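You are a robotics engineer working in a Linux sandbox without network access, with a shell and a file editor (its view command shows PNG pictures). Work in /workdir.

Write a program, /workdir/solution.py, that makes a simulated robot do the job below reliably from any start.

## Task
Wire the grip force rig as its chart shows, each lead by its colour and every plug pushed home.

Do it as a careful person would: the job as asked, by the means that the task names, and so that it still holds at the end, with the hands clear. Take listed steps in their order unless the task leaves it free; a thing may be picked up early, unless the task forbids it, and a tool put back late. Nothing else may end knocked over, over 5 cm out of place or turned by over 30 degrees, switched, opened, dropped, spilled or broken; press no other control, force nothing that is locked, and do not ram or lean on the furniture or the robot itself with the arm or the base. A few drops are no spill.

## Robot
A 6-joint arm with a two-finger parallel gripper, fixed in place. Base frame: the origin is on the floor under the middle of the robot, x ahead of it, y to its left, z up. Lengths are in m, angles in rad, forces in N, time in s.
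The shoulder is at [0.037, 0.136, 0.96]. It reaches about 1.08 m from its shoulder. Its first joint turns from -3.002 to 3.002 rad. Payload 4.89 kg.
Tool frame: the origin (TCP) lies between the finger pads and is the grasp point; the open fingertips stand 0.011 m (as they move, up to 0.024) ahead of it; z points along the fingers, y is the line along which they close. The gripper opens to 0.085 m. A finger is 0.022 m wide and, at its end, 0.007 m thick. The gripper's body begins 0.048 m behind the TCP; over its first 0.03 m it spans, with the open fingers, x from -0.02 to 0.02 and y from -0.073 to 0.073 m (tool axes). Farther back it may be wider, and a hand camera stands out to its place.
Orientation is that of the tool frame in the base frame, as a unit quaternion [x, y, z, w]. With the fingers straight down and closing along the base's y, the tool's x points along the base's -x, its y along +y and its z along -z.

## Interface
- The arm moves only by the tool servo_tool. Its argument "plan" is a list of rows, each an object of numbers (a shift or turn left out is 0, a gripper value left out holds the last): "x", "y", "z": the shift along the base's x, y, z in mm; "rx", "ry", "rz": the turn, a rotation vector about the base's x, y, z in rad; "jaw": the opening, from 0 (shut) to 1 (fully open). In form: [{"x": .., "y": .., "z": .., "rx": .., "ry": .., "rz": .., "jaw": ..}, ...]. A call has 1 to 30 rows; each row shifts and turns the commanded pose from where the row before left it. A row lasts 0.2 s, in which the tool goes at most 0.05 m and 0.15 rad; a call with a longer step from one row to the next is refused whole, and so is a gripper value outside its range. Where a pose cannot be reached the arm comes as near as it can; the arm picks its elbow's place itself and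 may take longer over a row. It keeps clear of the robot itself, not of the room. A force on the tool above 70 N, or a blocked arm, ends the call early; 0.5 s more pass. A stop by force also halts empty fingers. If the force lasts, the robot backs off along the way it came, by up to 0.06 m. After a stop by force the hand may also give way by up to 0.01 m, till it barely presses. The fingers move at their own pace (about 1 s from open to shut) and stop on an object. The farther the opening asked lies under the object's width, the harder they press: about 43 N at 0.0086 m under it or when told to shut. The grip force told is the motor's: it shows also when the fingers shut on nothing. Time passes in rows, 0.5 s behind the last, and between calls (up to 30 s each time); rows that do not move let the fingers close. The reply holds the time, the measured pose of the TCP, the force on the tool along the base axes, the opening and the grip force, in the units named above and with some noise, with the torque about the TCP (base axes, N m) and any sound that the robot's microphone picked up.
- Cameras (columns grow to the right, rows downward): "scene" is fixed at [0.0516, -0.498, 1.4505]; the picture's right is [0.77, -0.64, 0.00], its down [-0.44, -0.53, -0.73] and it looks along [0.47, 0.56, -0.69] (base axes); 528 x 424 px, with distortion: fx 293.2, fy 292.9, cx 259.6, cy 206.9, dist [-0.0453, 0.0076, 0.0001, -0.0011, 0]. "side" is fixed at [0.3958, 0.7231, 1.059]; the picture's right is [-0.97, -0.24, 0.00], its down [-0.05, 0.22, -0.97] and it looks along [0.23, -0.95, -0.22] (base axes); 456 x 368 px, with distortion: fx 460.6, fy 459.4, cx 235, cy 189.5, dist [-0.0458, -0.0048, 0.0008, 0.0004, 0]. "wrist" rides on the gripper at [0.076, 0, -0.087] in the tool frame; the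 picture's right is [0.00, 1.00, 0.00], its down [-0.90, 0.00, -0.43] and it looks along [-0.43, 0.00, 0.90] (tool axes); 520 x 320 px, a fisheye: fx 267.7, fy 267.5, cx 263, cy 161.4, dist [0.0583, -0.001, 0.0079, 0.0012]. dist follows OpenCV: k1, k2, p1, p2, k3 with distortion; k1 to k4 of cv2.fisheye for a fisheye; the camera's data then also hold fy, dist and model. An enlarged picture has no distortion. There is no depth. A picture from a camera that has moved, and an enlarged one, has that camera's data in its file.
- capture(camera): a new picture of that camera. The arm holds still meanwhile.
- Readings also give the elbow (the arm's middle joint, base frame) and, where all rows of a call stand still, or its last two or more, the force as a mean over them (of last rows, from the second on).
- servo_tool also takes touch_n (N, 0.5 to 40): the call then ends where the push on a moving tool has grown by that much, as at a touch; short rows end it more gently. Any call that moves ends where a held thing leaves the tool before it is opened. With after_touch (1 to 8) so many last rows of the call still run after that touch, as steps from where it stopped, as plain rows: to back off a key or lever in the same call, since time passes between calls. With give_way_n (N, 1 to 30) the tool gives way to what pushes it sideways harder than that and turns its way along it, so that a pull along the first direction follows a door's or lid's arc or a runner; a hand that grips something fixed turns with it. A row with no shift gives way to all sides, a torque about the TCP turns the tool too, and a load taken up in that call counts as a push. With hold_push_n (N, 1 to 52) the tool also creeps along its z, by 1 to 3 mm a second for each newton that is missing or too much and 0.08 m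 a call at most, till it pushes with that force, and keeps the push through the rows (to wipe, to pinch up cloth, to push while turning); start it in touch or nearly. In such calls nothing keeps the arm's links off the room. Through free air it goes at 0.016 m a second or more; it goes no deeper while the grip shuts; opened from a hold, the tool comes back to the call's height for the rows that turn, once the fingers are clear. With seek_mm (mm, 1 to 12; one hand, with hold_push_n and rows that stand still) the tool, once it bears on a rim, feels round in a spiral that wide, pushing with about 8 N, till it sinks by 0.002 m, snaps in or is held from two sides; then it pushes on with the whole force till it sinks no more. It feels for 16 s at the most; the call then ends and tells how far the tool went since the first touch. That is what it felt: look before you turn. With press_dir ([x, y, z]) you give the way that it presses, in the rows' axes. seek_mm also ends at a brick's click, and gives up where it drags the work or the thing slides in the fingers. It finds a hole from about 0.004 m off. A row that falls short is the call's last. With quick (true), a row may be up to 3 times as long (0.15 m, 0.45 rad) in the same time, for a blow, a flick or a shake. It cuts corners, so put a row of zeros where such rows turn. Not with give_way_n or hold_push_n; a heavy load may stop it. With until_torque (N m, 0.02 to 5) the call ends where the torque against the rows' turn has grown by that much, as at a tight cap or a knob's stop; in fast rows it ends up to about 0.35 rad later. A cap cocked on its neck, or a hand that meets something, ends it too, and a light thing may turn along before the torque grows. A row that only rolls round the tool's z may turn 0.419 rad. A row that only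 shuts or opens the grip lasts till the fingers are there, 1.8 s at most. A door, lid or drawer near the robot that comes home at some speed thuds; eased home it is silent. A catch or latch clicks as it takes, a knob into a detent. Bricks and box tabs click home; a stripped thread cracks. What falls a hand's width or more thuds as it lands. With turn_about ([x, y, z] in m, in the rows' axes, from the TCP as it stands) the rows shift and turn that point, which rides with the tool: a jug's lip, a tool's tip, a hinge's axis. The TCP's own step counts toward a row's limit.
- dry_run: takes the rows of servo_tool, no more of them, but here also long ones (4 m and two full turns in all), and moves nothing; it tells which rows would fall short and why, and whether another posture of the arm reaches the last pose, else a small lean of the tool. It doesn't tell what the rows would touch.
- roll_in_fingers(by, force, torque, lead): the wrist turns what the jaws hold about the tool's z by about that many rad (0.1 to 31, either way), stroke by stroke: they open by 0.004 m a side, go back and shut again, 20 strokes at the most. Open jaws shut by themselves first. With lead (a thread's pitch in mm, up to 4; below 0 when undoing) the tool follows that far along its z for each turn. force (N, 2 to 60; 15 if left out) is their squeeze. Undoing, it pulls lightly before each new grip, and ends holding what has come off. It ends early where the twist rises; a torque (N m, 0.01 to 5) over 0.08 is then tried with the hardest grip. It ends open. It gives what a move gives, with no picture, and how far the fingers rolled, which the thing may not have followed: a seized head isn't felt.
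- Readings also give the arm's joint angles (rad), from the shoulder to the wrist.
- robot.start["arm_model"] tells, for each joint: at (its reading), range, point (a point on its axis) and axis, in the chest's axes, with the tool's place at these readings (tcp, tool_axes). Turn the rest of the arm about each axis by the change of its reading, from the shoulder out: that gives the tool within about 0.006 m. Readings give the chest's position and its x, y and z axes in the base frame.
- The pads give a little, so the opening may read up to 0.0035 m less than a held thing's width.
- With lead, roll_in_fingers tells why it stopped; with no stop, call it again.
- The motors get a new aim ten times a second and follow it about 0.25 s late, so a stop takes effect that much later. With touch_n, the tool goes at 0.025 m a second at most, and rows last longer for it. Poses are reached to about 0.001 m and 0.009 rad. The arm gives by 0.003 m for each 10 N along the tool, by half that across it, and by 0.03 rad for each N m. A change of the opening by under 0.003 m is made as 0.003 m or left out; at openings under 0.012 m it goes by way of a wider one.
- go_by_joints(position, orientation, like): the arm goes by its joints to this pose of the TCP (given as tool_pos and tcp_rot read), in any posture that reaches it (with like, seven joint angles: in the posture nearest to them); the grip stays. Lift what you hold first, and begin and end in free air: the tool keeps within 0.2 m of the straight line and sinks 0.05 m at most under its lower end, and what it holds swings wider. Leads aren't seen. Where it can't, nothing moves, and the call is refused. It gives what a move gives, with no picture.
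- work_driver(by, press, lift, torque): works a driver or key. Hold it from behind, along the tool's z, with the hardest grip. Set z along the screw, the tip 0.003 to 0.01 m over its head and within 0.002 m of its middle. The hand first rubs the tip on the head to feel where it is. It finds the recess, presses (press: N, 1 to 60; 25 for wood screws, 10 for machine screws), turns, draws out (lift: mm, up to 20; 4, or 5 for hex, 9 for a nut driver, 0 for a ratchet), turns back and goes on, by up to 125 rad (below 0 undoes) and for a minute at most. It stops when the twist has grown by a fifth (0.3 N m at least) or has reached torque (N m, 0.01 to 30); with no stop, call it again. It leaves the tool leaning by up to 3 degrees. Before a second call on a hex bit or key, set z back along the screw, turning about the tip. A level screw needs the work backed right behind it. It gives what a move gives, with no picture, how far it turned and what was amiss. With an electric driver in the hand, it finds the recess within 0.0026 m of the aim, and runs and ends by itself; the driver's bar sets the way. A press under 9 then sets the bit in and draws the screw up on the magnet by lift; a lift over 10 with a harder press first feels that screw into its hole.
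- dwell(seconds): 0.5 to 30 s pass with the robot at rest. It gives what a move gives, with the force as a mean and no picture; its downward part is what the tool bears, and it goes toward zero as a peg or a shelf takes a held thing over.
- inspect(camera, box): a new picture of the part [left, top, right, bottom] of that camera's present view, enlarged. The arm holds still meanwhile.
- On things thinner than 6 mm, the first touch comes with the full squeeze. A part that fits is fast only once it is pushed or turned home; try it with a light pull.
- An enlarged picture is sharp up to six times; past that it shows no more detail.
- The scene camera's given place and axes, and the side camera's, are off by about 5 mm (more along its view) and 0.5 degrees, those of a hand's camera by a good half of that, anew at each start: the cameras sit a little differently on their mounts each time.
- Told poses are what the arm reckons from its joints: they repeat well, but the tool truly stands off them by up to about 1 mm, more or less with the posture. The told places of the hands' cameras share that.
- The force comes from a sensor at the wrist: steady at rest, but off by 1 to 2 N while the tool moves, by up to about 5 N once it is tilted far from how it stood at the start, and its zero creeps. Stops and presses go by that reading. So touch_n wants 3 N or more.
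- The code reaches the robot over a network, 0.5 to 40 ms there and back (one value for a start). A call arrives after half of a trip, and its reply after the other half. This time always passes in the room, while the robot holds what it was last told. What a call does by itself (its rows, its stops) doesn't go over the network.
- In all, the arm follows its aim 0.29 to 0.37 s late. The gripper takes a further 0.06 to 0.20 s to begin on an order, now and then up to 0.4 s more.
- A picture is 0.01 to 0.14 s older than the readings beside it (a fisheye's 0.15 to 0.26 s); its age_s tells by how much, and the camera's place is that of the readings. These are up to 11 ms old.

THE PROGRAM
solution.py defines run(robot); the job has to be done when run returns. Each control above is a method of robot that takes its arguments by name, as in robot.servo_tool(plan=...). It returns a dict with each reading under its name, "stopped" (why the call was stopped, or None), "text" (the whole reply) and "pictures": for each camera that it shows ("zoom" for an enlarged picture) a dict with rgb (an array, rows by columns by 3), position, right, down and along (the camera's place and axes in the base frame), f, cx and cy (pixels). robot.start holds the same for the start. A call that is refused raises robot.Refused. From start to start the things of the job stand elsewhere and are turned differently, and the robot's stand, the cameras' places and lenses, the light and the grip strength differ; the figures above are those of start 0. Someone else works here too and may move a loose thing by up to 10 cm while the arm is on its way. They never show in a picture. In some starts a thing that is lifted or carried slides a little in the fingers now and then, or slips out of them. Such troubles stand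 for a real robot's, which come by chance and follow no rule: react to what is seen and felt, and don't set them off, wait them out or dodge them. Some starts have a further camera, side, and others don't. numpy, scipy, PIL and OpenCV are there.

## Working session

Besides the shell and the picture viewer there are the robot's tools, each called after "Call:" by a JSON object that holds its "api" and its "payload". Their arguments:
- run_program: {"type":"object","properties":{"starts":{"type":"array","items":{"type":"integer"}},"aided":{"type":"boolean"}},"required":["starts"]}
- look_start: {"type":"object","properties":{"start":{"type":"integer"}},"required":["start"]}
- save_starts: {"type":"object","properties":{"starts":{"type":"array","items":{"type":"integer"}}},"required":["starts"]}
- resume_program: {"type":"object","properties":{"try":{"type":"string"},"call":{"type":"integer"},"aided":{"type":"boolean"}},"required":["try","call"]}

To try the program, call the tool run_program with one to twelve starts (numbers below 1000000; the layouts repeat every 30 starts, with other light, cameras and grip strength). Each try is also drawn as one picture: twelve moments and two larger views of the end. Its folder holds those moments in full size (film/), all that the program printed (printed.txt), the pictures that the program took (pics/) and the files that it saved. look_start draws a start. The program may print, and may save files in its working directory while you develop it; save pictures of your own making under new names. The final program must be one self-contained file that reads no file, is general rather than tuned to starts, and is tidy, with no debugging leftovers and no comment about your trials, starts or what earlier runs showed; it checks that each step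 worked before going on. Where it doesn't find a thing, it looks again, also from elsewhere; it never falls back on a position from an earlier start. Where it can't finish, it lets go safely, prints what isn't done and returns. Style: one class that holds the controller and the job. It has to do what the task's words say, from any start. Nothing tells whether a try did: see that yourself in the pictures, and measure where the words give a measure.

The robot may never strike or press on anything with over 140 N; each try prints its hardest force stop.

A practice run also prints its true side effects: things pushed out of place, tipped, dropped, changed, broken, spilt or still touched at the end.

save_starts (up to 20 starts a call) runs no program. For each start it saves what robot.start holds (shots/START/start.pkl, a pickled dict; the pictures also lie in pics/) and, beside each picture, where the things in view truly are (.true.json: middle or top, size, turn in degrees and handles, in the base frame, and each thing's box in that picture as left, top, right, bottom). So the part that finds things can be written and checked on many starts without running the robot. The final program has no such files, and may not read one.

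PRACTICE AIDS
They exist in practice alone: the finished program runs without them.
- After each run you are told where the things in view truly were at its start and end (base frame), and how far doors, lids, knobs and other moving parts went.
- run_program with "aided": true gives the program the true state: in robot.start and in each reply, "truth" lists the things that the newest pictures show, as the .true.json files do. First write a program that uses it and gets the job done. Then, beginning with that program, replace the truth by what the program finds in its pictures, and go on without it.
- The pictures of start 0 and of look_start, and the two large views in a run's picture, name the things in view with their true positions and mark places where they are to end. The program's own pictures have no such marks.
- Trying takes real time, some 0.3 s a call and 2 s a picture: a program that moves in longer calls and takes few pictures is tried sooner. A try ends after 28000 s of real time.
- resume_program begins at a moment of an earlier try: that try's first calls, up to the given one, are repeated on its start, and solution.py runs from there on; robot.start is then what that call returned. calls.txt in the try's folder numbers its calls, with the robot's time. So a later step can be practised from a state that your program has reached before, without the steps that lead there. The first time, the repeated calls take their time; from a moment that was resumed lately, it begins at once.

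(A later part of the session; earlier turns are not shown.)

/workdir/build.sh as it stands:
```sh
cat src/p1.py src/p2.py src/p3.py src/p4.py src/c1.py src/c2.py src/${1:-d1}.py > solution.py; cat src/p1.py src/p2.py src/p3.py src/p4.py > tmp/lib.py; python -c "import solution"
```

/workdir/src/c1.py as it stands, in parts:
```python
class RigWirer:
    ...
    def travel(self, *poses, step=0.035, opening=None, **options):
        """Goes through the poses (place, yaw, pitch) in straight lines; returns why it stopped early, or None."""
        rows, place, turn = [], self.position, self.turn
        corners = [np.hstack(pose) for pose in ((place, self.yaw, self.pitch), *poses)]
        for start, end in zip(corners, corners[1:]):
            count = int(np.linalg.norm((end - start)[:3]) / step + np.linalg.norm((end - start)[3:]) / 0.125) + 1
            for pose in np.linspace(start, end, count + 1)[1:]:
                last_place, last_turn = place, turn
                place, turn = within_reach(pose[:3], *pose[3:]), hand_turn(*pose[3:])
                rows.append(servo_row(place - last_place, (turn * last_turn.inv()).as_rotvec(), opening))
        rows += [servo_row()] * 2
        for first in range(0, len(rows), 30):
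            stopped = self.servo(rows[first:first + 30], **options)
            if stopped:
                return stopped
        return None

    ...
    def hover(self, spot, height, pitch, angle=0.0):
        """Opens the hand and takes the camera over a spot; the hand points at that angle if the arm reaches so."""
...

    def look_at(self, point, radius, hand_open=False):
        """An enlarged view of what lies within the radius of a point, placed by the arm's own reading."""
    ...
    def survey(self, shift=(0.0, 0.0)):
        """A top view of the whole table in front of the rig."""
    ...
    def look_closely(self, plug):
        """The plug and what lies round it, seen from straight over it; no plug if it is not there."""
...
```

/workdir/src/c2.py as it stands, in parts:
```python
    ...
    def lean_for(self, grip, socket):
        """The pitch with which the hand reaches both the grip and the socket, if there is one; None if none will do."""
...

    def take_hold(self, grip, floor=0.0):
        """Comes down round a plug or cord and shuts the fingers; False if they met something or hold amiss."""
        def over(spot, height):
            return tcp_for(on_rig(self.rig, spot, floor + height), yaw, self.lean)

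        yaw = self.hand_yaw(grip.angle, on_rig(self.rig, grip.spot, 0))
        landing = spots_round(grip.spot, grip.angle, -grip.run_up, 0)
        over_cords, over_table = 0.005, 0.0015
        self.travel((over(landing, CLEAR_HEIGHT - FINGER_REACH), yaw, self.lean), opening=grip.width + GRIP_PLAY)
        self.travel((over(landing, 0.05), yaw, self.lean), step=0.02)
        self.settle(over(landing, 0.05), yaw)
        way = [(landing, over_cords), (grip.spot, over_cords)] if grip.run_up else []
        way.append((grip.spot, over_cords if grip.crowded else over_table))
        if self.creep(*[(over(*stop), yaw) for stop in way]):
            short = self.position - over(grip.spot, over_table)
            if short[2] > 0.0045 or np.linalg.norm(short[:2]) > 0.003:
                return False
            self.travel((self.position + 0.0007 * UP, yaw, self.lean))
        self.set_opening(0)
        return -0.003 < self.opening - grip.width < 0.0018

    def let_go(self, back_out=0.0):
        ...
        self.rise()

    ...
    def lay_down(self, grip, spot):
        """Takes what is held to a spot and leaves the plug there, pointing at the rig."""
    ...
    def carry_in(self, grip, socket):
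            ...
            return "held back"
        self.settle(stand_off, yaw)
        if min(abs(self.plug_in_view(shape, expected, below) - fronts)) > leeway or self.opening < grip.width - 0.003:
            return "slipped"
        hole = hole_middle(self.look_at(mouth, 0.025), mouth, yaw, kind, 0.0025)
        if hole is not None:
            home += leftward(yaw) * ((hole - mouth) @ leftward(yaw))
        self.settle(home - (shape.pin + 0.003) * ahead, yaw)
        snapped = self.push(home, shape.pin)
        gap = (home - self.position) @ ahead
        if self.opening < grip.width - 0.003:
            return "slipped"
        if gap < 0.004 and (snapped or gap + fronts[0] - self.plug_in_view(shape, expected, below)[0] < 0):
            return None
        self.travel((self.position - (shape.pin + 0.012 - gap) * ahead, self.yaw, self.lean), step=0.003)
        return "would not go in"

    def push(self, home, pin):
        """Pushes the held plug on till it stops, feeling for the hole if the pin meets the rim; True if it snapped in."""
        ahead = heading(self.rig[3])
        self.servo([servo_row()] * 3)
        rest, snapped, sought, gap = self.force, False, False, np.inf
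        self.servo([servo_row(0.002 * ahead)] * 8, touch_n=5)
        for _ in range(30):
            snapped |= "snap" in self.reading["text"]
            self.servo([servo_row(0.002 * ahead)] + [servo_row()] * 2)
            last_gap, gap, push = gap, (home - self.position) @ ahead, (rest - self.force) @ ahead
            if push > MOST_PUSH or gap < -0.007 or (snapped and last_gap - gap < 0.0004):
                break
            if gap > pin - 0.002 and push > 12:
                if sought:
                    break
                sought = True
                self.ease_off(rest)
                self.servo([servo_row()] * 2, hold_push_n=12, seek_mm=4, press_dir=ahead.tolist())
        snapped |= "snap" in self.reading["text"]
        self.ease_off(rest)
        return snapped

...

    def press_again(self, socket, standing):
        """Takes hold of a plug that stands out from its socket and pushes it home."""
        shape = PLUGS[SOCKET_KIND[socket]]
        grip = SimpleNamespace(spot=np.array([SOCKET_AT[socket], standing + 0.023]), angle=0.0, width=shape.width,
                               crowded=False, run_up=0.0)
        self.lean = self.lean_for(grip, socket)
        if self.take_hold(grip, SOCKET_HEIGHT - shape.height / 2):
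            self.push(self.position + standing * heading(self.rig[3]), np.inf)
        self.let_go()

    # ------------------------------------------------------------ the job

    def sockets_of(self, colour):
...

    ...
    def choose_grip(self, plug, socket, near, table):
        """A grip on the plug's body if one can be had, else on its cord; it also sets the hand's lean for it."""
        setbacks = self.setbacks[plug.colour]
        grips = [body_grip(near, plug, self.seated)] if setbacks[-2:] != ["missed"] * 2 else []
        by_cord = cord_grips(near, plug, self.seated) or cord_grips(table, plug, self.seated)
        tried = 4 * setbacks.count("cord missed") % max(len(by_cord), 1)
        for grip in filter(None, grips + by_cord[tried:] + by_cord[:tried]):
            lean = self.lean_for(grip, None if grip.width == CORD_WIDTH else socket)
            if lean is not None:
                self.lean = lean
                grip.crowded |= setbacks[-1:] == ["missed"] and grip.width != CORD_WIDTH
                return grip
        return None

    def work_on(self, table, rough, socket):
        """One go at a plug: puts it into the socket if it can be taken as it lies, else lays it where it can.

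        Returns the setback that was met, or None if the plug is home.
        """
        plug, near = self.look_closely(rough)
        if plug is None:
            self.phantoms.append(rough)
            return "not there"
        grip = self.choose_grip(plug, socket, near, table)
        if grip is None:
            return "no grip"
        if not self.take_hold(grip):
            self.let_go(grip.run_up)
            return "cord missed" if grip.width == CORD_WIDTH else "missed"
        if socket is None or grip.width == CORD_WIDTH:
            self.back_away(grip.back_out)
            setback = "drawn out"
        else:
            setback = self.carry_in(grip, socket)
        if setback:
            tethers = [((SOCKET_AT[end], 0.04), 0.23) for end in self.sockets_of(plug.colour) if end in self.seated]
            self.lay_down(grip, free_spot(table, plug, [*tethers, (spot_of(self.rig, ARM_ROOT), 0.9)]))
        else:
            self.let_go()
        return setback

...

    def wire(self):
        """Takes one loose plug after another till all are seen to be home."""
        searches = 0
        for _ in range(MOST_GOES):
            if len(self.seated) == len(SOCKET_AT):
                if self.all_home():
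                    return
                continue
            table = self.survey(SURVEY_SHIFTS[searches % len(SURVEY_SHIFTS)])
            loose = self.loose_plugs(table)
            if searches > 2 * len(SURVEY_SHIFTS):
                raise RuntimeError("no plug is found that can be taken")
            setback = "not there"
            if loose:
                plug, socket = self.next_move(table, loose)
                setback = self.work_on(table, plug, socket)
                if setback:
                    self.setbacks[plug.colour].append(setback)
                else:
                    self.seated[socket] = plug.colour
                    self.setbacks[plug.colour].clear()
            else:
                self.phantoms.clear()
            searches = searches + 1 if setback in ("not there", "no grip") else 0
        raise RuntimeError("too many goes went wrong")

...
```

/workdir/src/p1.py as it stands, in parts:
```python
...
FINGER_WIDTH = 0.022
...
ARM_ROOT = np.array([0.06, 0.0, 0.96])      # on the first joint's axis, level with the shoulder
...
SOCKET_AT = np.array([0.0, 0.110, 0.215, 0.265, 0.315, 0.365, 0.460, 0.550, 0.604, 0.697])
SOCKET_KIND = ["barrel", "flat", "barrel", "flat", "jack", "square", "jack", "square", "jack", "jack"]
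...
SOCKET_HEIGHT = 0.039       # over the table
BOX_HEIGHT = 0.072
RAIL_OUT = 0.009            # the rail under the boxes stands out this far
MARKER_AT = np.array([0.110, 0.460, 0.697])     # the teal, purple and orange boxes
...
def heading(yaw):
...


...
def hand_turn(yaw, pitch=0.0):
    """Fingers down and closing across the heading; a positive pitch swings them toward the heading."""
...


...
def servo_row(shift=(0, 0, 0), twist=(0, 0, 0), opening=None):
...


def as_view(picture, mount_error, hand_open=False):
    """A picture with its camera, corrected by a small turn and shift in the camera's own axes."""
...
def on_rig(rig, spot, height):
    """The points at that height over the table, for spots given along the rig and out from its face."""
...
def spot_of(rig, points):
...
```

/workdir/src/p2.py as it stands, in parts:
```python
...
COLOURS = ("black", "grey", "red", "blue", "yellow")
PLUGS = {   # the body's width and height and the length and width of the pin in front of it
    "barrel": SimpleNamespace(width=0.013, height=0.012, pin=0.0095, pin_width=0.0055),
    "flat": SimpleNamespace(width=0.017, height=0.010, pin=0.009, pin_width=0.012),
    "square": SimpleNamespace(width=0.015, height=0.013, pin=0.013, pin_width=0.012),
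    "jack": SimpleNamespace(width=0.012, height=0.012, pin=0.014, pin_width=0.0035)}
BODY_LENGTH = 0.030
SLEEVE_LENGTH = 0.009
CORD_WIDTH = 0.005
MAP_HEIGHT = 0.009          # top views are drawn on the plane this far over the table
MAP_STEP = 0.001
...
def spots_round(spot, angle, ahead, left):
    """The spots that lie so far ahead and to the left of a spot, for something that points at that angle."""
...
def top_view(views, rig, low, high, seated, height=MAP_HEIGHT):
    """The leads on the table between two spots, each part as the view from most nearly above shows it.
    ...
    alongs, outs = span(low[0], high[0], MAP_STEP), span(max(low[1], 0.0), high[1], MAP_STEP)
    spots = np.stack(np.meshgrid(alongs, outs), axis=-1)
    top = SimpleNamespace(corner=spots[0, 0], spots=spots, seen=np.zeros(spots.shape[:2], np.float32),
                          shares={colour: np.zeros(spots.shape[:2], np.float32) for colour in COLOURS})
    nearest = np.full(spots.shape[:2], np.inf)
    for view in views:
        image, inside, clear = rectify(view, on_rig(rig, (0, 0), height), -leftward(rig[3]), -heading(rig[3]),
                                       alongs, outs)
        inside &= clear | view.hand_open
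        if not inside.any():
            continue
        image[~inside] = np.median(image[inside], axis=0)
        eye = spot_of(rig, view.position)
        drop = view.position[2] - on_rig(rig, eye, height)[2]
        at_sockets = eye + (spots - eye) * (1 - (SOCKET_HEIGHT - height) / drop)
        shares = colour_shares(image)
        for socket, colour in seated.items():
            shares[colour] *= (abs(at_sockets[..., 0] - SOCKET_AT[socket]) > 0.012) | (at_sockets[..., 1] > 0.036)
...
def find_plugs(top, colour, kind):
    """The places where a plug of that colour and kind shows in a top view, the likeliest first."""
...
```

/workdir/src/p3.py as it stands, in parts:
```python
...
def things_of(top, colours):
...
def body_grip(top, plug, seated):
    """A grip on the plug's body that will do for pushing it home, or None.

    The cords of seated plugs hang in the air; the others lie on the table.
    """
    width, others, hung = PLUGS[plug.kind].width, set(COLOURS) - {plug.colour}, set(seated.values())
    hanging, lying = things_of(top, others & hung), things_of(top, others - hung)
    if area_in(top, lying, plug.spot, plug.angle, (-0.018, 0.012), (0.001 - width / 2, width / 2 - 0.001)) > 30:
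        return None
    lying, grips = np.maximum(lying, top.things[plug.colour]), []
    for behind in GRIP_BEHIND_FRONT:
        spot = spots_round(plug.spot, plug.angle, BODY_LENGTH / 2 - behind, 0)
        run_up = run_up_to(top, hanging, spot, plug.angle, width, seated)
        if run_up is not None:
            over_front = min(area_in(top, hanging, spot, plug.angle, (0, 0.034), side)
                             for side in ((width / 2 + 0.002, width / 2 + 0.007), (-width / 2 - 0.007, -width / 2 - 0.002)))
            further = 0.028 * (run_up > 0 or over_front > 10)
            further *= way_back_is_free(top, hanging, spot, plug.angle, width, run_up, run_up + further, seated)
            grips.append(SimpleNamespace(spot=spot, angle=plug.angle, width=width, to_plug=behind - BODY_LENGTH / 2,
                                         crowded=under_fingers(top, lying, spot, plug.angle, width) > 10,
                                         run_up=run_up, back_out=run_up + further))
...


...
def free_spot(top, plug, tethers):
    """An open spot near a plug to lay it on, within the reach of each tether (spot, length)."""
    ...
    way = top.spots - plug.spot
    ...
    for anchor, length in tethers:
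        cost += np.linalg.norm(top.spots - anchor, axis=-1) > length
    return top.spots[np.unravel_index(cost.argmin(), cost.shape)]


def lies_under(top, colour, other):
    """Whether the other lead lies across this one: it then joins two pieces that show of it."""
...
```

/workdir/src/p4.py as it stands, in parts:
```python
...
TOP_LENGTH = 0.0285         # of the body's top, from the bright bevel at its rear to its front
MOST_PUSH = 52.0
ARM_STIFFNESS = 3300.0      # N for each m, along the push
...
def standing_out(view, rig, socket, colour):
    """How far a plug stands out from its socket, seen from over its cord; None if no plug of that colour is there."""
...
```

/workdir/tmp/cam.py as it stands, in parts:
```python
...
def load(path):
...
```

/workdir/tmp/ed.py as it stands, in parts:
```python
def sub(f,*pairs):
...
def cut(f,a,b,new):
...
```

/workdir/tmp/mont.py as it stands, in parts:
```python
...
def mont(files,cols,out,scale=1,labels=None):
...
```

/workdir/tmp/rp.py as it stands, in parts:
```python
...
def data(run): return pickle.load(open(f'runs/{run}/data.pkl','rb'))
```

```bash
cd /workdir && grep -h -B4 -E ' push .*\[ *-(3[0-9]|4[0-9]|5[0-9])\.' runs/015_start{9,12,13}/log.txt | cut -c1-230; grep -B5 SEEK runs/015_start2/log.txt | cut -c1-100; python - <<'E'
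import sys;sys.path.insert(0,'tmp')
from rp import *
I=[];L=[]
for r,ts in (('12',(718,763,807)),('2',(569,612,658)),('9',(722,768,813)),('6',(608,647,770)),('8',(668,720)),('13',(387,435)),('12',(480,))):
    D=[d for d in data('015_start'+r) if 'close' in d]
    for t in ts:
        d=min(D,key=lambda d:abs(d['time']-t));I.append(cv2.resize(d['close']['rgb'][...,::-1],(300,300)));L.append(f"{r}@{d['time']}")
mont(I,6,'tmp/a.png',labels=L)
E
```

```text
507 plug grey 3 [0.208 0.094] 27 0.93 0/0
520   see 20.5 19.9: [21.4 19.9] 0.0166 [19.8, 0.4, 19.9, 86]
530   see 20.5 19.9: [21.6 19.9] 0.0166 [18.8, 0.9, 19.6, 86]
530   hole [-0.  -0.  -0.2]
558   push 4.5/4 3.8/9 3.3/13 2.7/18 1.9/22 -0.5/24 -0.7/26 -1.0/33 -2.4/35! -3.4/38 -4.1/41 -4.9/46 -5.5/48 -7.0/49 -9.3/49 -8.3/7 -8.2/1 [-49.  -2.   3.] -0.016 True
--
871 plug grey 3 [0.279 0.121] -9 0.91 0/0
884   see 20.5 20.4: [19.8 19.2] 0.0168 [18.4, 0.1, 21.9, 88]
896   see 20.5 20.4: [20.  19.4] 0.0168 [18.5, -0.2, 21.4, 88]
896   hole [-0.   0.5  0.4]
924   push 6.0/3 5.0/5 4.5/11 3.8/14 2.9/19 1.9/22 -1.1/20! -1.6/25 -2.3/31 -3.3/33 -4.6/35 -5.6/37 -6.9/38 -9.0/41 -8.2/4 -8.1/-1 [-41.  -1.   3.] -0.006 True
--
502 plug red 4 [0.286 0.067] -9 0.92 0/0
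514   see 20.5 19.3: [21.1 21. ] 0.012 [20.3, -0.2, 19.8, 90]
524   see 20.5 19.3: [21.3 21.4] 0.012 [20.4, -0.4, 19.9, 90]
524   hole [-0.   0.   0.6]
544   push 9.0/4 7.8/8 5.8/7 4.8/11 3.8/15 3.2/18 0.8/19 -0.9/18! -1.3/24 -1.5/30 -1.1/1 [-30.   1.   4.] 0.0 True
254   push 5.2/4 4.4/8 3.8/11 2.8/15 -0.2/15 -1.9/15! -1.9/21 -1.7/4 -1.7/-0 [-21.  -6.   4.] 0.0 Tr
278 plug grey 1 [0.256 0.131] 0 0.9 0/0
288   see 20.5 20.3: [20.9 21. ] 0.0172 [21.6, 1.6, 20.1, 90]
304   see 20.5 20.3: [17.7 20.9] 0.0172 [21.6, 1.1, 22.0, 100]
304   hole [-0.  -0.1  0.6]
334   push 7.3/4 7.0/13 7.4/2 SEEK2.7/8 2.6/7 2.4/12 0.6/16 0.5/21 -3.2/21! -3.3/21 -2.9/3 [-21.  -1
```

View /workdir/tmp/a.png

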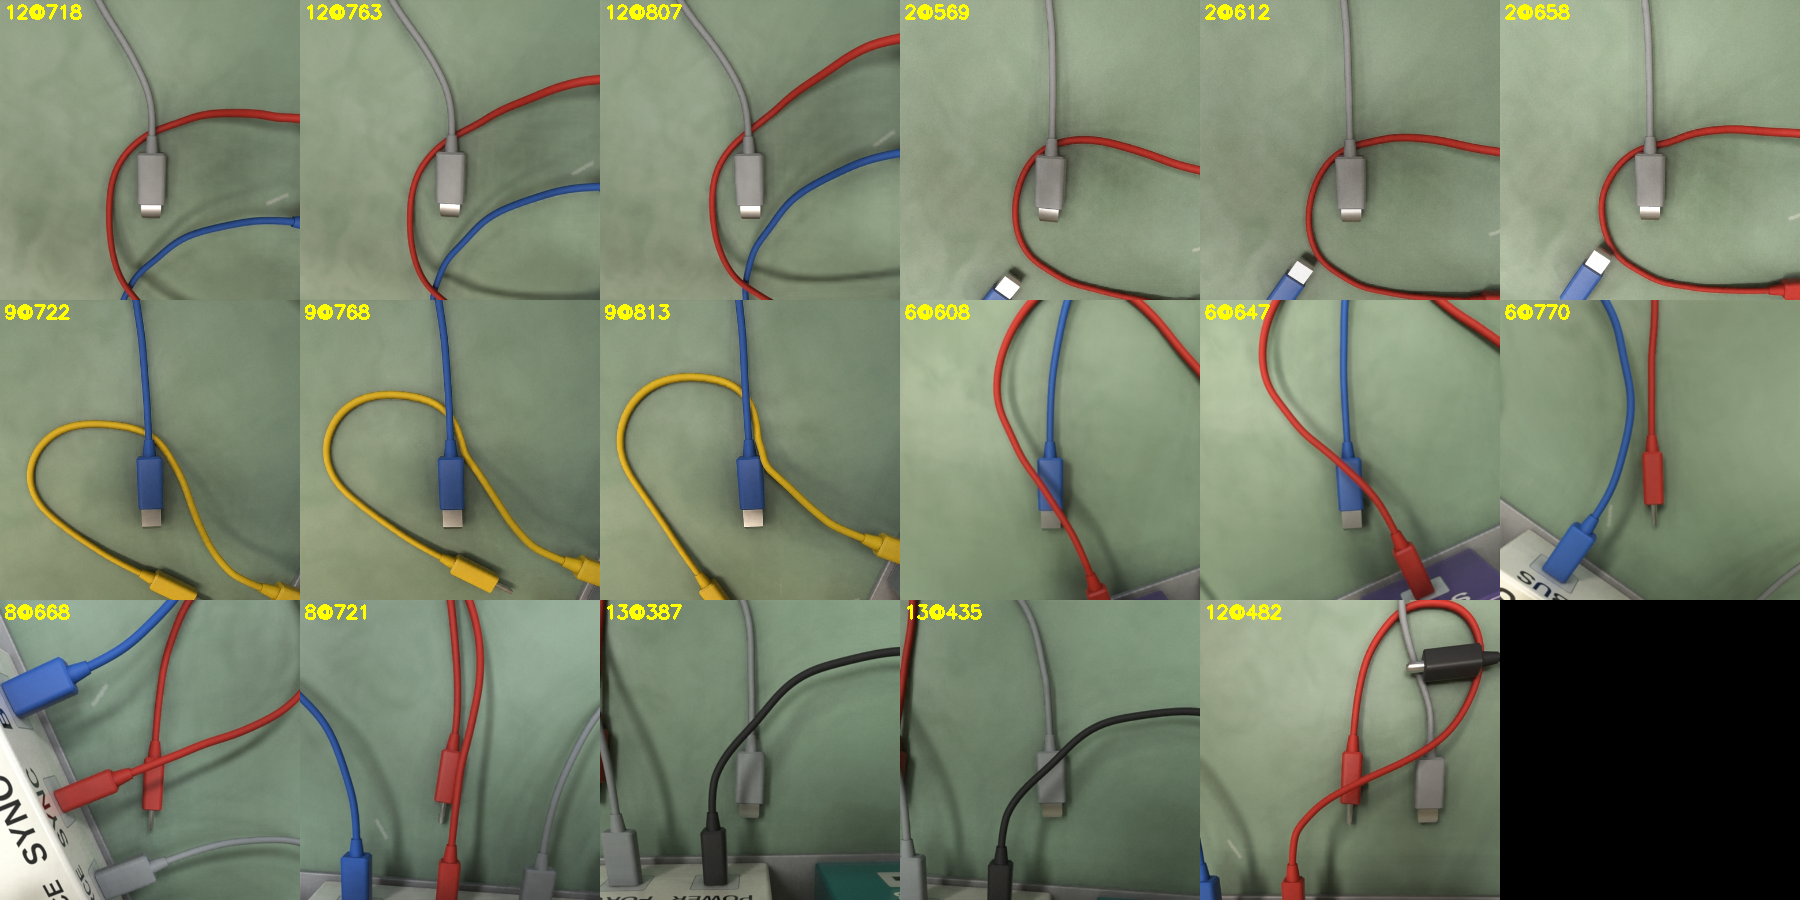

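```bash
cd /workdir && cp -r src old/src015 && python - <<'E'
import sys;sys.path.insert(0,'tmp')
from ed import *
sub('src/p1.py','BOX_HEIGHT = 0.072\n','')
sub('src/p2.py','''        inside &= clear | view.hand_open
''','''        inside &= (clear | view.hand_open) & (outs[:, None] > RAIL_OUT + 0.002)
''','SLEEVE_LENGTH = 0.009\n','SLEEVE_LENGTH = 0.009\nSLEEVE_WIDTH = 0.008\n')
sub('src/p3.py','''    The cords of seated plugs hang in the air; the others lie on the table.
    """
    width, others, hung = PLUGS[plug.kind].width, set(COLOURS) - {plug.colour}, set(seated.values())
    hanging, lying = things_of(top, others & hung), things_of(top, others - hung)
''','''    The cords of seated plugs hang in the air, unless this lead lies on them; the others lie on the table.
    """
    width, others = PLUGS[plug.kind].width, set(COLOURS) - {plug.colour}
    hung = {colour for colour in others & set(seated.values()) if not lies_under(top, colour, plug.colour)}
    hanging, lying = things_of(top, hung), things_of(top, others - hung)
''','''        cost += np.linalg.norm(top.spots - anchor, axis=-1) > length''','''        cost += 20 * np.maximum(np.linalg.norm(top.spots - anchor, axis=-1) - length, 0)''')
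sub('src/c1.py','''        rows, place, turn = [], self.position, self.turn
''','''        place, turn = self.position, hand_turn(self.yaw, self.pitch)
        askew = (turn * self.turn.inv()).as_rotvec()
        count = int(np.linalg.norm(askew) / 0.1) + 1
        rows = [servo_row(twist=askew / count)] * count
''')
f='src/c2.py'
sub(f,'''        """Comes down round a plug or cord and shuts the fingers; False if they met something or hold amiss."""''',
'''        """Comes down round a plug or cord and shuts the fingers; False if they met something or hold amiss."""''',
'return -0.003 < self.opening - grip.width < 0.0018','return -slack < self.opening - grip.width < 0.0018',
'''        over_cords, over_table = 0.005, 0.0015
''','''        over_cords, over_table = 0.005, 0.0015
        slack = 0.0035 if grip.width <= SLEEVE_WIDTH else 0.0013
''')
cut(f,'''        snapped = self.push(home, shape.pin)''','''    def push(''','''        if self.push(home, shape.pin):
            return None
        gap = (home - self.position) @ ahead
        if gap < shape.pin - 0.004:
            return "stuck"
        self.travel((self.position - (shape.pin + 0.012 - gap) * ahead, self.yaw, self.lean), step=0.003)
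        return "would not go in"

''')
sub(f,'(snapped and last_gap - gap < 0.0004)','(snapped and (last_gap - gap < 0.0004 or push > 25))')
cut(f,'    def press_again','''    # ------------------------------------------------------------ the job''','''    def look_at_socket(self, socket):
        """How far the plug in a socket stands out from it; None if its plug does not show there."""
        self.hover((SOCKET_AT[socket], 0.09), 0.24, 0.0)
        view = self.look_at(on_rig(self.rig, (SOCKET_AT[socket], 0.045), SOCKET_HEIGHT), 0.065, hand_open=True)
        return standing_out(view, self.rig, socket, self.wiring[socket])

    def press_again(self, socket, standing):
        """Takes a plug that stands out from its socket by the sleeve, and pushes it home by its rear."""
        shape = PLUGS[SOCKET_KIND[socket]]
        spot = np.array([SOCKET_AT[socket], standing + BODY_LENGTH + FINGER_WIDTH / 2 + 0.003])
        grip = SimpleNamespace(spot=spot, angle=0.0, width=SLEEVE_WIDTH, crowded=False, run_up=0.0)
        self.lean = self.lean_for(grip, socket)
        if self.take_hold(grip, SOCKET_HEIGHT - shape.height / 2 - 0.003):
            self.push(self.position + (standing + 0.003) * heading(self.rig[3]), np.inf)
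        self.let_go()

''')
cut(f,'''        if setback:
            tethers''','''    def wire(''','''        if setback not in (None, "stuck"):
            tethers = [((SOCKET_AT[end], 0.04 - grip.to_plug), 0.235 - grip.to_plug)
                       for end in self.sockets_of(plug.colour) if end in self.seated]
            self.lay_down(grip, free_spot(table, plug, [*tethers, (spot_of(self.rig, ARM_ROOT), 0.9)]))
            return setback
        self.let_go()
        if setback:
            standing = self.look_at_socket(socket)
            if standing is None:
                return "slipped"
            self.press_again(socket, standing)
        return None

    def all_home(self):
        """Looks at every socket; a plug that stands out is pressed in, one that has come out counts as loose again."""
        for socket, colour in sorted(self.seated.items()):
            standing = self.look_at_socket(socket)
            if standing is None:
                if any(self.look_closely(plug)[0] for plug in find_plugs(self.survey(), colour, SOCKET_KIND[socket])):
                    del self.seated[socket]
                    return False
            elif standing > 0.0005:
                if self.pressed_again.count(socket) == 2:
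                    raise RuntimeError(f"a {colour} plug does not go quite home")
                self.pressed_again.append(socket)
                self.press_again(socket, standing)
                return False
        return True

''')
sub(f,'tried = 4 * setbacks.count("cord missed") % max(len(by_cord), 1)','tried = 4 * (setbacks.count("cord missed") + setbacks.count("drawn out")) % max(len(by_cord), 1)')
sub('src/p4.py','MOST_PUSH = 52.0','MOST_PUSH = 50.0')
E
sh build.sh
cat > tmp/t17.py <<'E'
import sys;sys.path.insert(0,'tmp')
from rp import *
import importlib.util,os
os.system('cat old/src015/p[1-4].py > tmp/libold.py'); import libold, lib
K=dict(black='barrel',grey='flat',red='jack',blue='square',yellow='jack')
def fmt(g): return g and (int(g.crowded),int(g.run_up*1e3),int(g.back_out*1e3))
n=0
for f in sorted(glob.glob('runs/01[45]_*/data.pkl')):
    for d in pickle.load(open(f,'rb')):
        if 'close' in d:
            r=d['rough'];o=[]
            for m in (libold,lib):
                b=spots_round(r.spot,r.angle,-.02,0)
                top=m.top_view([as_view(d['close'],d['err'],True)],d['rig'],b-.11,b+.11,d['seated'])
                P=[p for p in m.find_plugs(top,r.colour,r.kind) if np.linalg.norm(p.spot-r.spot)<.025]
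                o.append((P[0],fmt(m.body_grip(top,P[0],d['seated']))) if P else (None,None))
            n+=1
            if not o[1][0] or o[0][1]!=o[1][1] or np.linalg.norm(o[0][0].spot-o[1][0].spot)>.0015: print(f[5:-9],d['time'],r.colour,[(p and p.spot,g) for p,g in o])
print(n)
E
python tmp/t17.py
```

```text
015_start12 718 grey [(array([0.354, 0.115]), (0, 45, 73)), (array([0.354, 0.115]), (1, 0, 0))]
015_start12 763 grey [(array([0.364, 0.116]), (0, 45, 73)), (array([0.364, 0.116]), (1, 0, 0))]
015_start12 807 grey [(array([0.372, 0.117]), (0, 55, 83)), (array([0.372, 0.117]), (1, 0, 0))]
015_start2 569 grey [(array([0.338, 0.14 ]), (0, 40, 68)), (array([0.338, 0.14 ]), (1, 0, 0))]
015_start2 612 grey [(array([0.347, 0.134]), (0, 40, 68)), (array([0.347, 0.134]), (1, 0, 0))]
015_start2 658 grey [(array([0.354, 0.131]), (0, 40, 68)), (array([0.354, 0.131]), (1, 0, 0))]
015_start9 722 blue [(array([0.573, 0.116]), (0, 45, 73)), (array([0.573, 0.116]), (1, 0, 0))]
015_start9 768 blue [(array([0.587, 0.108]), (0, 60, 88)), (array([0.587, 0.108]), (1, 0, 0))]
015_start9 813 blue [(array([0.599, 0.103]), (0, 70, 98)), (array([0.599, 0.103]), (1, 0, 0))]
178
```

```bash
cd /workdir && ls && sh build.sh && wc solution.py && cat build.sh
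```

```text
build.sh
old
pics
runs
shots
solution.py
src
start0
tmp
 1226  7499 65370 solution.py
cat src/p1.py src/p2.py src/p3.py src/p4.py src/c1.py src/c2.py src/${1:-d1}.py > solution.py; cat src/p1.py src/p2.py src/p3.py src/p4.py > tmp/lib.py; python -c "import solution"
```

```bash
cd /workdir && cat src/c1.py
```

```text
class RigWirer:
    """Moves the arm, keeps what has been found out about the rig, and does the job."""

    def __init__(self, robot):
        self.robot = robot
        self.mount_error = np.zeros(6)
        self.rig = None
        self.sightings = []
        self.wiring = None
        self.seated = {}
        self.pressed_again = []
        self.setbacks = {colour: [] for colour in COLOURS}
        self.phantoms = []
        self.lean = 0.0
        self.take_reading(robot.start)
        self.roll_limit = robot.start["arm_model"]["range"][-1][1] - 0.06
        self.lens = {key: value for key, value in robot.start["pictures"]["wrist"].items() if key != "rgb"}
        self.picture_size = np.array(robot.start["pictures"]["wrist"]["rgb"].shape[1::-1])
        self.camera_offset = self.turn.inv().apply(self.lens["position"] - self.position)
        self.camera_axes = self.turn.inv().apply([self.lens[axis] for axis in ("right", "down", "along")])

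    # ------------------------------------------------------------ the arm

    def take_reading(self, reply):
        self.reading = reply
        self.position = np.array(reply["tool_pos"], float)
        self.turn = Rotation.from_quat(reply["tcp_rot"])
        self.force = np.array(reply.get("mean force", reply["wrist_force"]), float)
        self.opening = reply["grip_width"]
        _, across, fingers = self.turn.as_matrix().T
        unwound = reply["joint angles"][0] - reply["joint angles"][-1]
        self.yaw = unwound + wrap(np.arctan2(-across[0], across[1]) - unwound)
        self.pitch = np.arctan2(fingers @ heading(self.yaw), -fingers[2])

    def servo(self, rows, **options):
        self.take_reading(self.robot.servo_tool(plan=rows, **options))
        return self.reading["stopped"]

    def travel(self, *poses, step=0.035, opening=None, **options):
        """Goes through the poses (place, yaw, pitch) in straight lines; returns why it stopped early, or None."""
        place, turn = self.position, hand_turn(self.yaw, self.pitch)
        askew = (turn * self.turn.inv()).as_rotvec()
        count = int(np.linalg.norm(askew) / 0.1) + 1
        rows = [servo_row(twist=askew / count)] * count
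        corners = [np.hstack(pose) for pose in ((place, self.yaw, self.pitch), *poses)]
        for start, end in zip(corners, corners[1:]):
            count = int(np.linalg.norm((end - start)[:3]) / step + np.linalg.norm((end - start)[3:]) / 0.125) + 1
            for pose in np.linspace(start, end, count + 1)[1:]:
                last_place, last_turn = place, turn
                place, turn = within_reach(pose[:3], *pose[3:]), hand_turn(*pose[3:])
                rows.append(servo_row(place - last_place, (turn * last_turn.inv()).as_rotvec(), opening))
        rows += [servo_row()] * 2
        for first in range(0, len(rows), 30):
            stopped = self.servo(rows[first:first + 30], **options)
            if stopped:
                return stopped
        return None

    def settle(self, place, yaw):
        """Trims the measured pose to the one asked, as closely as the arm will."""
        for _ in range(3):
            askew = (hand_turn(yaw, self.lean) * self.turn.inv()).magnitude()
            if np.linalg.norm(place - self.position) < 0.0004 and askew < 0.007:
                break
            self.travel((place, yaw, self.lean))

    def set_opening(self, opening):
        self.servo([servo_row(opening=opening)] + [servo_row()] * 3)

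    def creep(self, *stops, limit=4):
        """Goes slowly through the stops (place, yaw), and no further than a light touch."""
        return self.travel(*[(place, yaw, self.lean) for place, yaw in stops], step=0.005, touch_n=limit)

    def above(self, height):
        """The point straight over or under the TCP at that height over the table."""
        return on_rig(self.rig, spot_of(self.rig, self.position), height)

    def rise(self):
        """Goes straight up out of the cords' reach; a cord that has caught on the hand is given slack and shed."""
        for out, swing in ((0.0, 0.0), (0.16, 0.0), (0.0, 1.2), (0.0, -1.2), (0.12, 0.0)):
            if not self.creep((self.above(FREE_HEIGHT), self.yaw)):
                return
            along = spot_of(self.rig, self.position)[0]
            self.creep((self.above(CLEAR_HEIGHT), self.yaw),
                       (on_rig(self.rig, (along, out), CLEAR_HEIGHT), self.rig[3] + swing), limit=7)
        raise RuntimeError("a cord is caught on the hand")

    def hand_yaw(self, angle, place):
        """The yaw for an angle on the table, within the wrist's range at that place."""
        bearing = arm_bearing(place)
        return bearing + np.clip(wrap(self.rig[3] + angle - bearing), -self.roll_limit, self.roll_limit)

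    # ------------------------------------------------------------ the hand's camera

    def camera_pose(self, eye, yaw, pitch):
        """The tool's pose that puts the camera at that place."""
        return eye - hand_turn(yaw, pitch).apply(self.camera_offset), yaw, pitch

    def hover(self, spot, height, pitch, angle=0.0):
        """Opens the hand and takes the camera over a spot; the hand points at that angle if the arm reaches so."""
        eye = on_rig(self.rig, spot, height)
        yaws = sorted(arm_bearing(eye) + span(-2.7, 2.7, 0.1), key=lambda yaw: abs(wrap(yaw - self.rig[3] - angle)))
        poses = [self.camera_pose(eye, yaw, pitch) for yaw in yaws]
        self.travel(max(poses, key=lambda pose: min(reach_to_spare(*pose), 0.004)), opening=FULL_OPENING)

    def look_at(self, point, radius, hand_open=False):
        """An enlarged view of what lies within the radius of a point, placed by the arm's own reading."""
        eye = {"position": self.position + self.turn.apply(self.camera_offset)}
        axes = dict(zip(("right", "down", "along"), self.turn.apply(self.camera_axes)))
        view = as_view({**self.lens, **axes, **eye}, self.mount_error)
        middle = np.clip(project(view, point), 8, self.picture_size - 8)
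        half = view.focal[0] * np.arctan(radius / np.linalg.norm(point - view.position))
        half = np.minimum(half, np.minimum(middle, self.picture_size - middle))
        box = [int(round(edge)) for edge in (*(middle - half), *(middle + half))]
        picture = self.robot.inspect(camera="wrist", box=box)["pictures"]["zoom"]
        return as_view({**picture, **eye}, self.mount_error, hand_open)

    # ------------------------------------------------------------ the rig and its chart

    def find_rig(self):
        """Looks over the table from one stand after another till the rig is found and measured."""
        glimpses = []
        for bearing, reach, height, pitch in ((0.2, 0.42, 1.16, 0.6), (-0.35, 0.48, 1.12, 0.6), (-0.1, 0.4, 1.2, 0.6),
                                              (-0.6, 0.4, 1.2, 0.6), (-0.2, 0.3, 1.25, 0.7), (0.7, 0.35, 1.2, 0.7)):
            self.travel(self.camera_pose(reach * heading(bearing) + height * UP, 0.4 * bearing - 0.1, pitch),
                        opening=FULL_OPENING)
            view = as_view(self.robot.capture(camera="wrist")["pictures"]["wrist"], self.mount_error)
            glimpses += [(view, row) for row in any_marker_rows(view.rgb)[:1]]
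            if len(glimpses) >= 2 and glimpses[-1][0] is view:
                rough = rig_from_markers(glimpses[-2:])
                if rough is not None and self.measure_rig(rough):
                    return
        raise RuntimeError("the rig was not found")

    def measure_rig(self, rough):
        """Sights the sockets from several sides, which also shows how the camera sits on the hand."""
        self.rig, self.sightings = rough, []
        for along, swing, pitch, distance in ((0.35, 0.0, 0.6, 0.36), (0.6, 0.0, 0.45, 0.24), (0.55, -0.45, 0.3, 0.24),
                                              (0.36, 0.45, 0.3, 0.24), (0.22, -0.45, 0.3, 0.24), (0.1, 0.0, 0.45, 0.24)):
            target, yaw = on_rig(self.rig, (along, 0), SOCKET_HEIGHT), self.rig[3] + swing
            slope = pitch + 0.36
            eye = target + distance * (np.cos(slope) * UP - np.sin(slope) * heading(yaw))
            self.travel(self.camera_pose(eye, yaw, pitch))
            view = self.look_at(target, 0.55 * distance)
            pixels = sight_sockets(view, self.rig, 0.012 if self.sightings else 0.035)
            if len(pixels) >= 2:
                self.sightings.append((view.picture, pixels))
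                self.rig, self.mount_error, misfit = fit_rig(self.sightings, self.rig)
        if len(self.sightings) >= 4 and misfit < 0.001:
            return True
        self.rig, self.mount_error = None, np.zeros(6)
        return False

    def read_chart(self):
        """Reads which colour goes to which socket off the chart behind the rig."""
        for along, out, height in ((0.36, 0.2, 0.32), (0.2, 0.25, 0.3), (0.52, 0.25, 0.3), (0.36, 0.32, 0.36)):
            self.travel(self.camera_pose(on_rig(self.rig, (along, out), height), self.rig[3], 1.0),
                        opening=FULL_OPENING)
            wide = self.look_at(on_rig(self.rig, (along, -0.35), 0.19), 0.36)
            for row in any_marker_rows(wide.rgb):
                ray = np.array([*(0.6 * row[0].at + 0.4 * row[2].at - wide.centre) / wide.focal, 1.0]) @ wide.axes
                spread = np.linalg.norm(row[2].at - row[0].at) / wide.focal[0]
                near = self.look_at(wide.position + ray, 0.85 * spread)
                for enlarged in any_marker_rows(near.rgb):
                    self.wiring = chart_wiring(near.rgb, enlarged)
                    if self.wiring:
                        return
        raise RuntimeError("the chart could not be read")

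    def feel_table(self):
        """Touches a bare spot of the table, which fixes the heights that the pictures leave in doubt."""
        for _ in range(3):
            top = self.survey()
            room = cv2.distanceTransform(((top.clutter < 0.3) & (top.seen > 0)).astype(np.uint8), cv2.DIST_L2, 3)
            room[(top.spots[..., 1] < 0.06) | (top.spots[..., 1] > 0.2) | (abs(top.spots[..., 0] - 0.27) > 0.3)] = 0
            merit = np.minimum(room * MAP_STEP, 0.04) - 0.02 * abs(top.spots[..., 0] - SOCKET_AT.mean())
            spot = top.spots[np.unravel_index(merit.argmax(), merit.shape)]
            self.travel((on_rig(self.rig, spot, CLEAR_HEIGHT), self.rig[3], 0),
                        (on_rig(self.rig, spot, FINGER_REACH + 0.025), self.rig[3], 0), opening=0.022)
            touched = self.creep((on_rig(self.rig, spot, FINGER_REACH - 0.012), self.rig[3]))
            table = self.position[2] - FINGER_REACH
            self.rise()
            if touched and abs(table + SOCKET_HEIGHT - self.rig[2]) < 0.009:
                self.rig[2] = table + SOCKET_HEIGHT
                self.rig, self.mount_error, _ = fit_rig(self.sightings, self.rig, 0.0002)
                return
        raise RuntimeError("the table was not felt where the rig stands")

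    # ------------------------------------------------------------ finding the leads

    def survey(self, shift=(0.0, 0.0)):
        """A top view of the whole table in front of the rig."""
        stands = np.array([(0.05, 0.18), (0.35, 0.18), (0.65, 0.18)]) + shift
        views = []
        for stand in stands[::1 if spot_of(self.rig, self.position)[0] < 0.35 else -1]:
            self.hover(stand, 0.42, -0.08)
            views.append(self.look_at(on_rig(self.rig, stand, 0), 0.22))
        return top_view(views, self.rig, (-0.15 + shift[0], 0), (0.85 + shift[0], 0.32), self.seated)

    def loose_plugs(self, top):
        """The loose plugs in a top view, each with the socket it is to go to and the grip it offers."""
        loose = []
        for colour in COLOURS:
            sockets = [socket for socket in self.sockets_of(colour) if socket not in self.seated]
            plugs = [plug for plug in (find_plugs(top, colour, SOCKET_KIND[sockets[0]]) if sockets else [])
                     if not any(other.colour == colour and np.linalg.norm(other.spot - plug.spot) < 0.01
                                for other in self.phantoms)]
            plugs = sorted(plugs[:len(sockets)], key=lambda plug: plug.spot[0])
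            if len(plugs) == 1:
                sockets.sort(key=lambda socket: abs(SOCKET_AT[socket] - plugs[0].spot[0]))
            for plug, socket in zip(plugs, sockets):
                plug.socket, plug.grip = socket, body_grip(top, plug, self.seated)
                plug.fellow_hidden = len(plugs) < len(sockets)
            loose += plugs
        return loose

    def look_closely(self, plug):
        """The plug and what lies round it, seen from straight over it; no plug if it is not there."""
        behind = spots_round(plug.spot, plug.angle, -0.02, 0)
        self.hover(behind, 0.215, -0.12, plug.angle)
        view = self.look_at(on_rig(self.rig, spots_round(behind, plug.angle, 0.012, 0), 0), 0.085, hand_open=True)
        top = top_view([view], self.rig, behind - 0.11, behind + 0.11, self.seated)
        near = [seen for seen in find_plugs(top, plug.colour, plug.kind)
                if np.linalg.norm(seen.spot - plug.spot) < 0.025]
        return (near[0] if near else None), top
```

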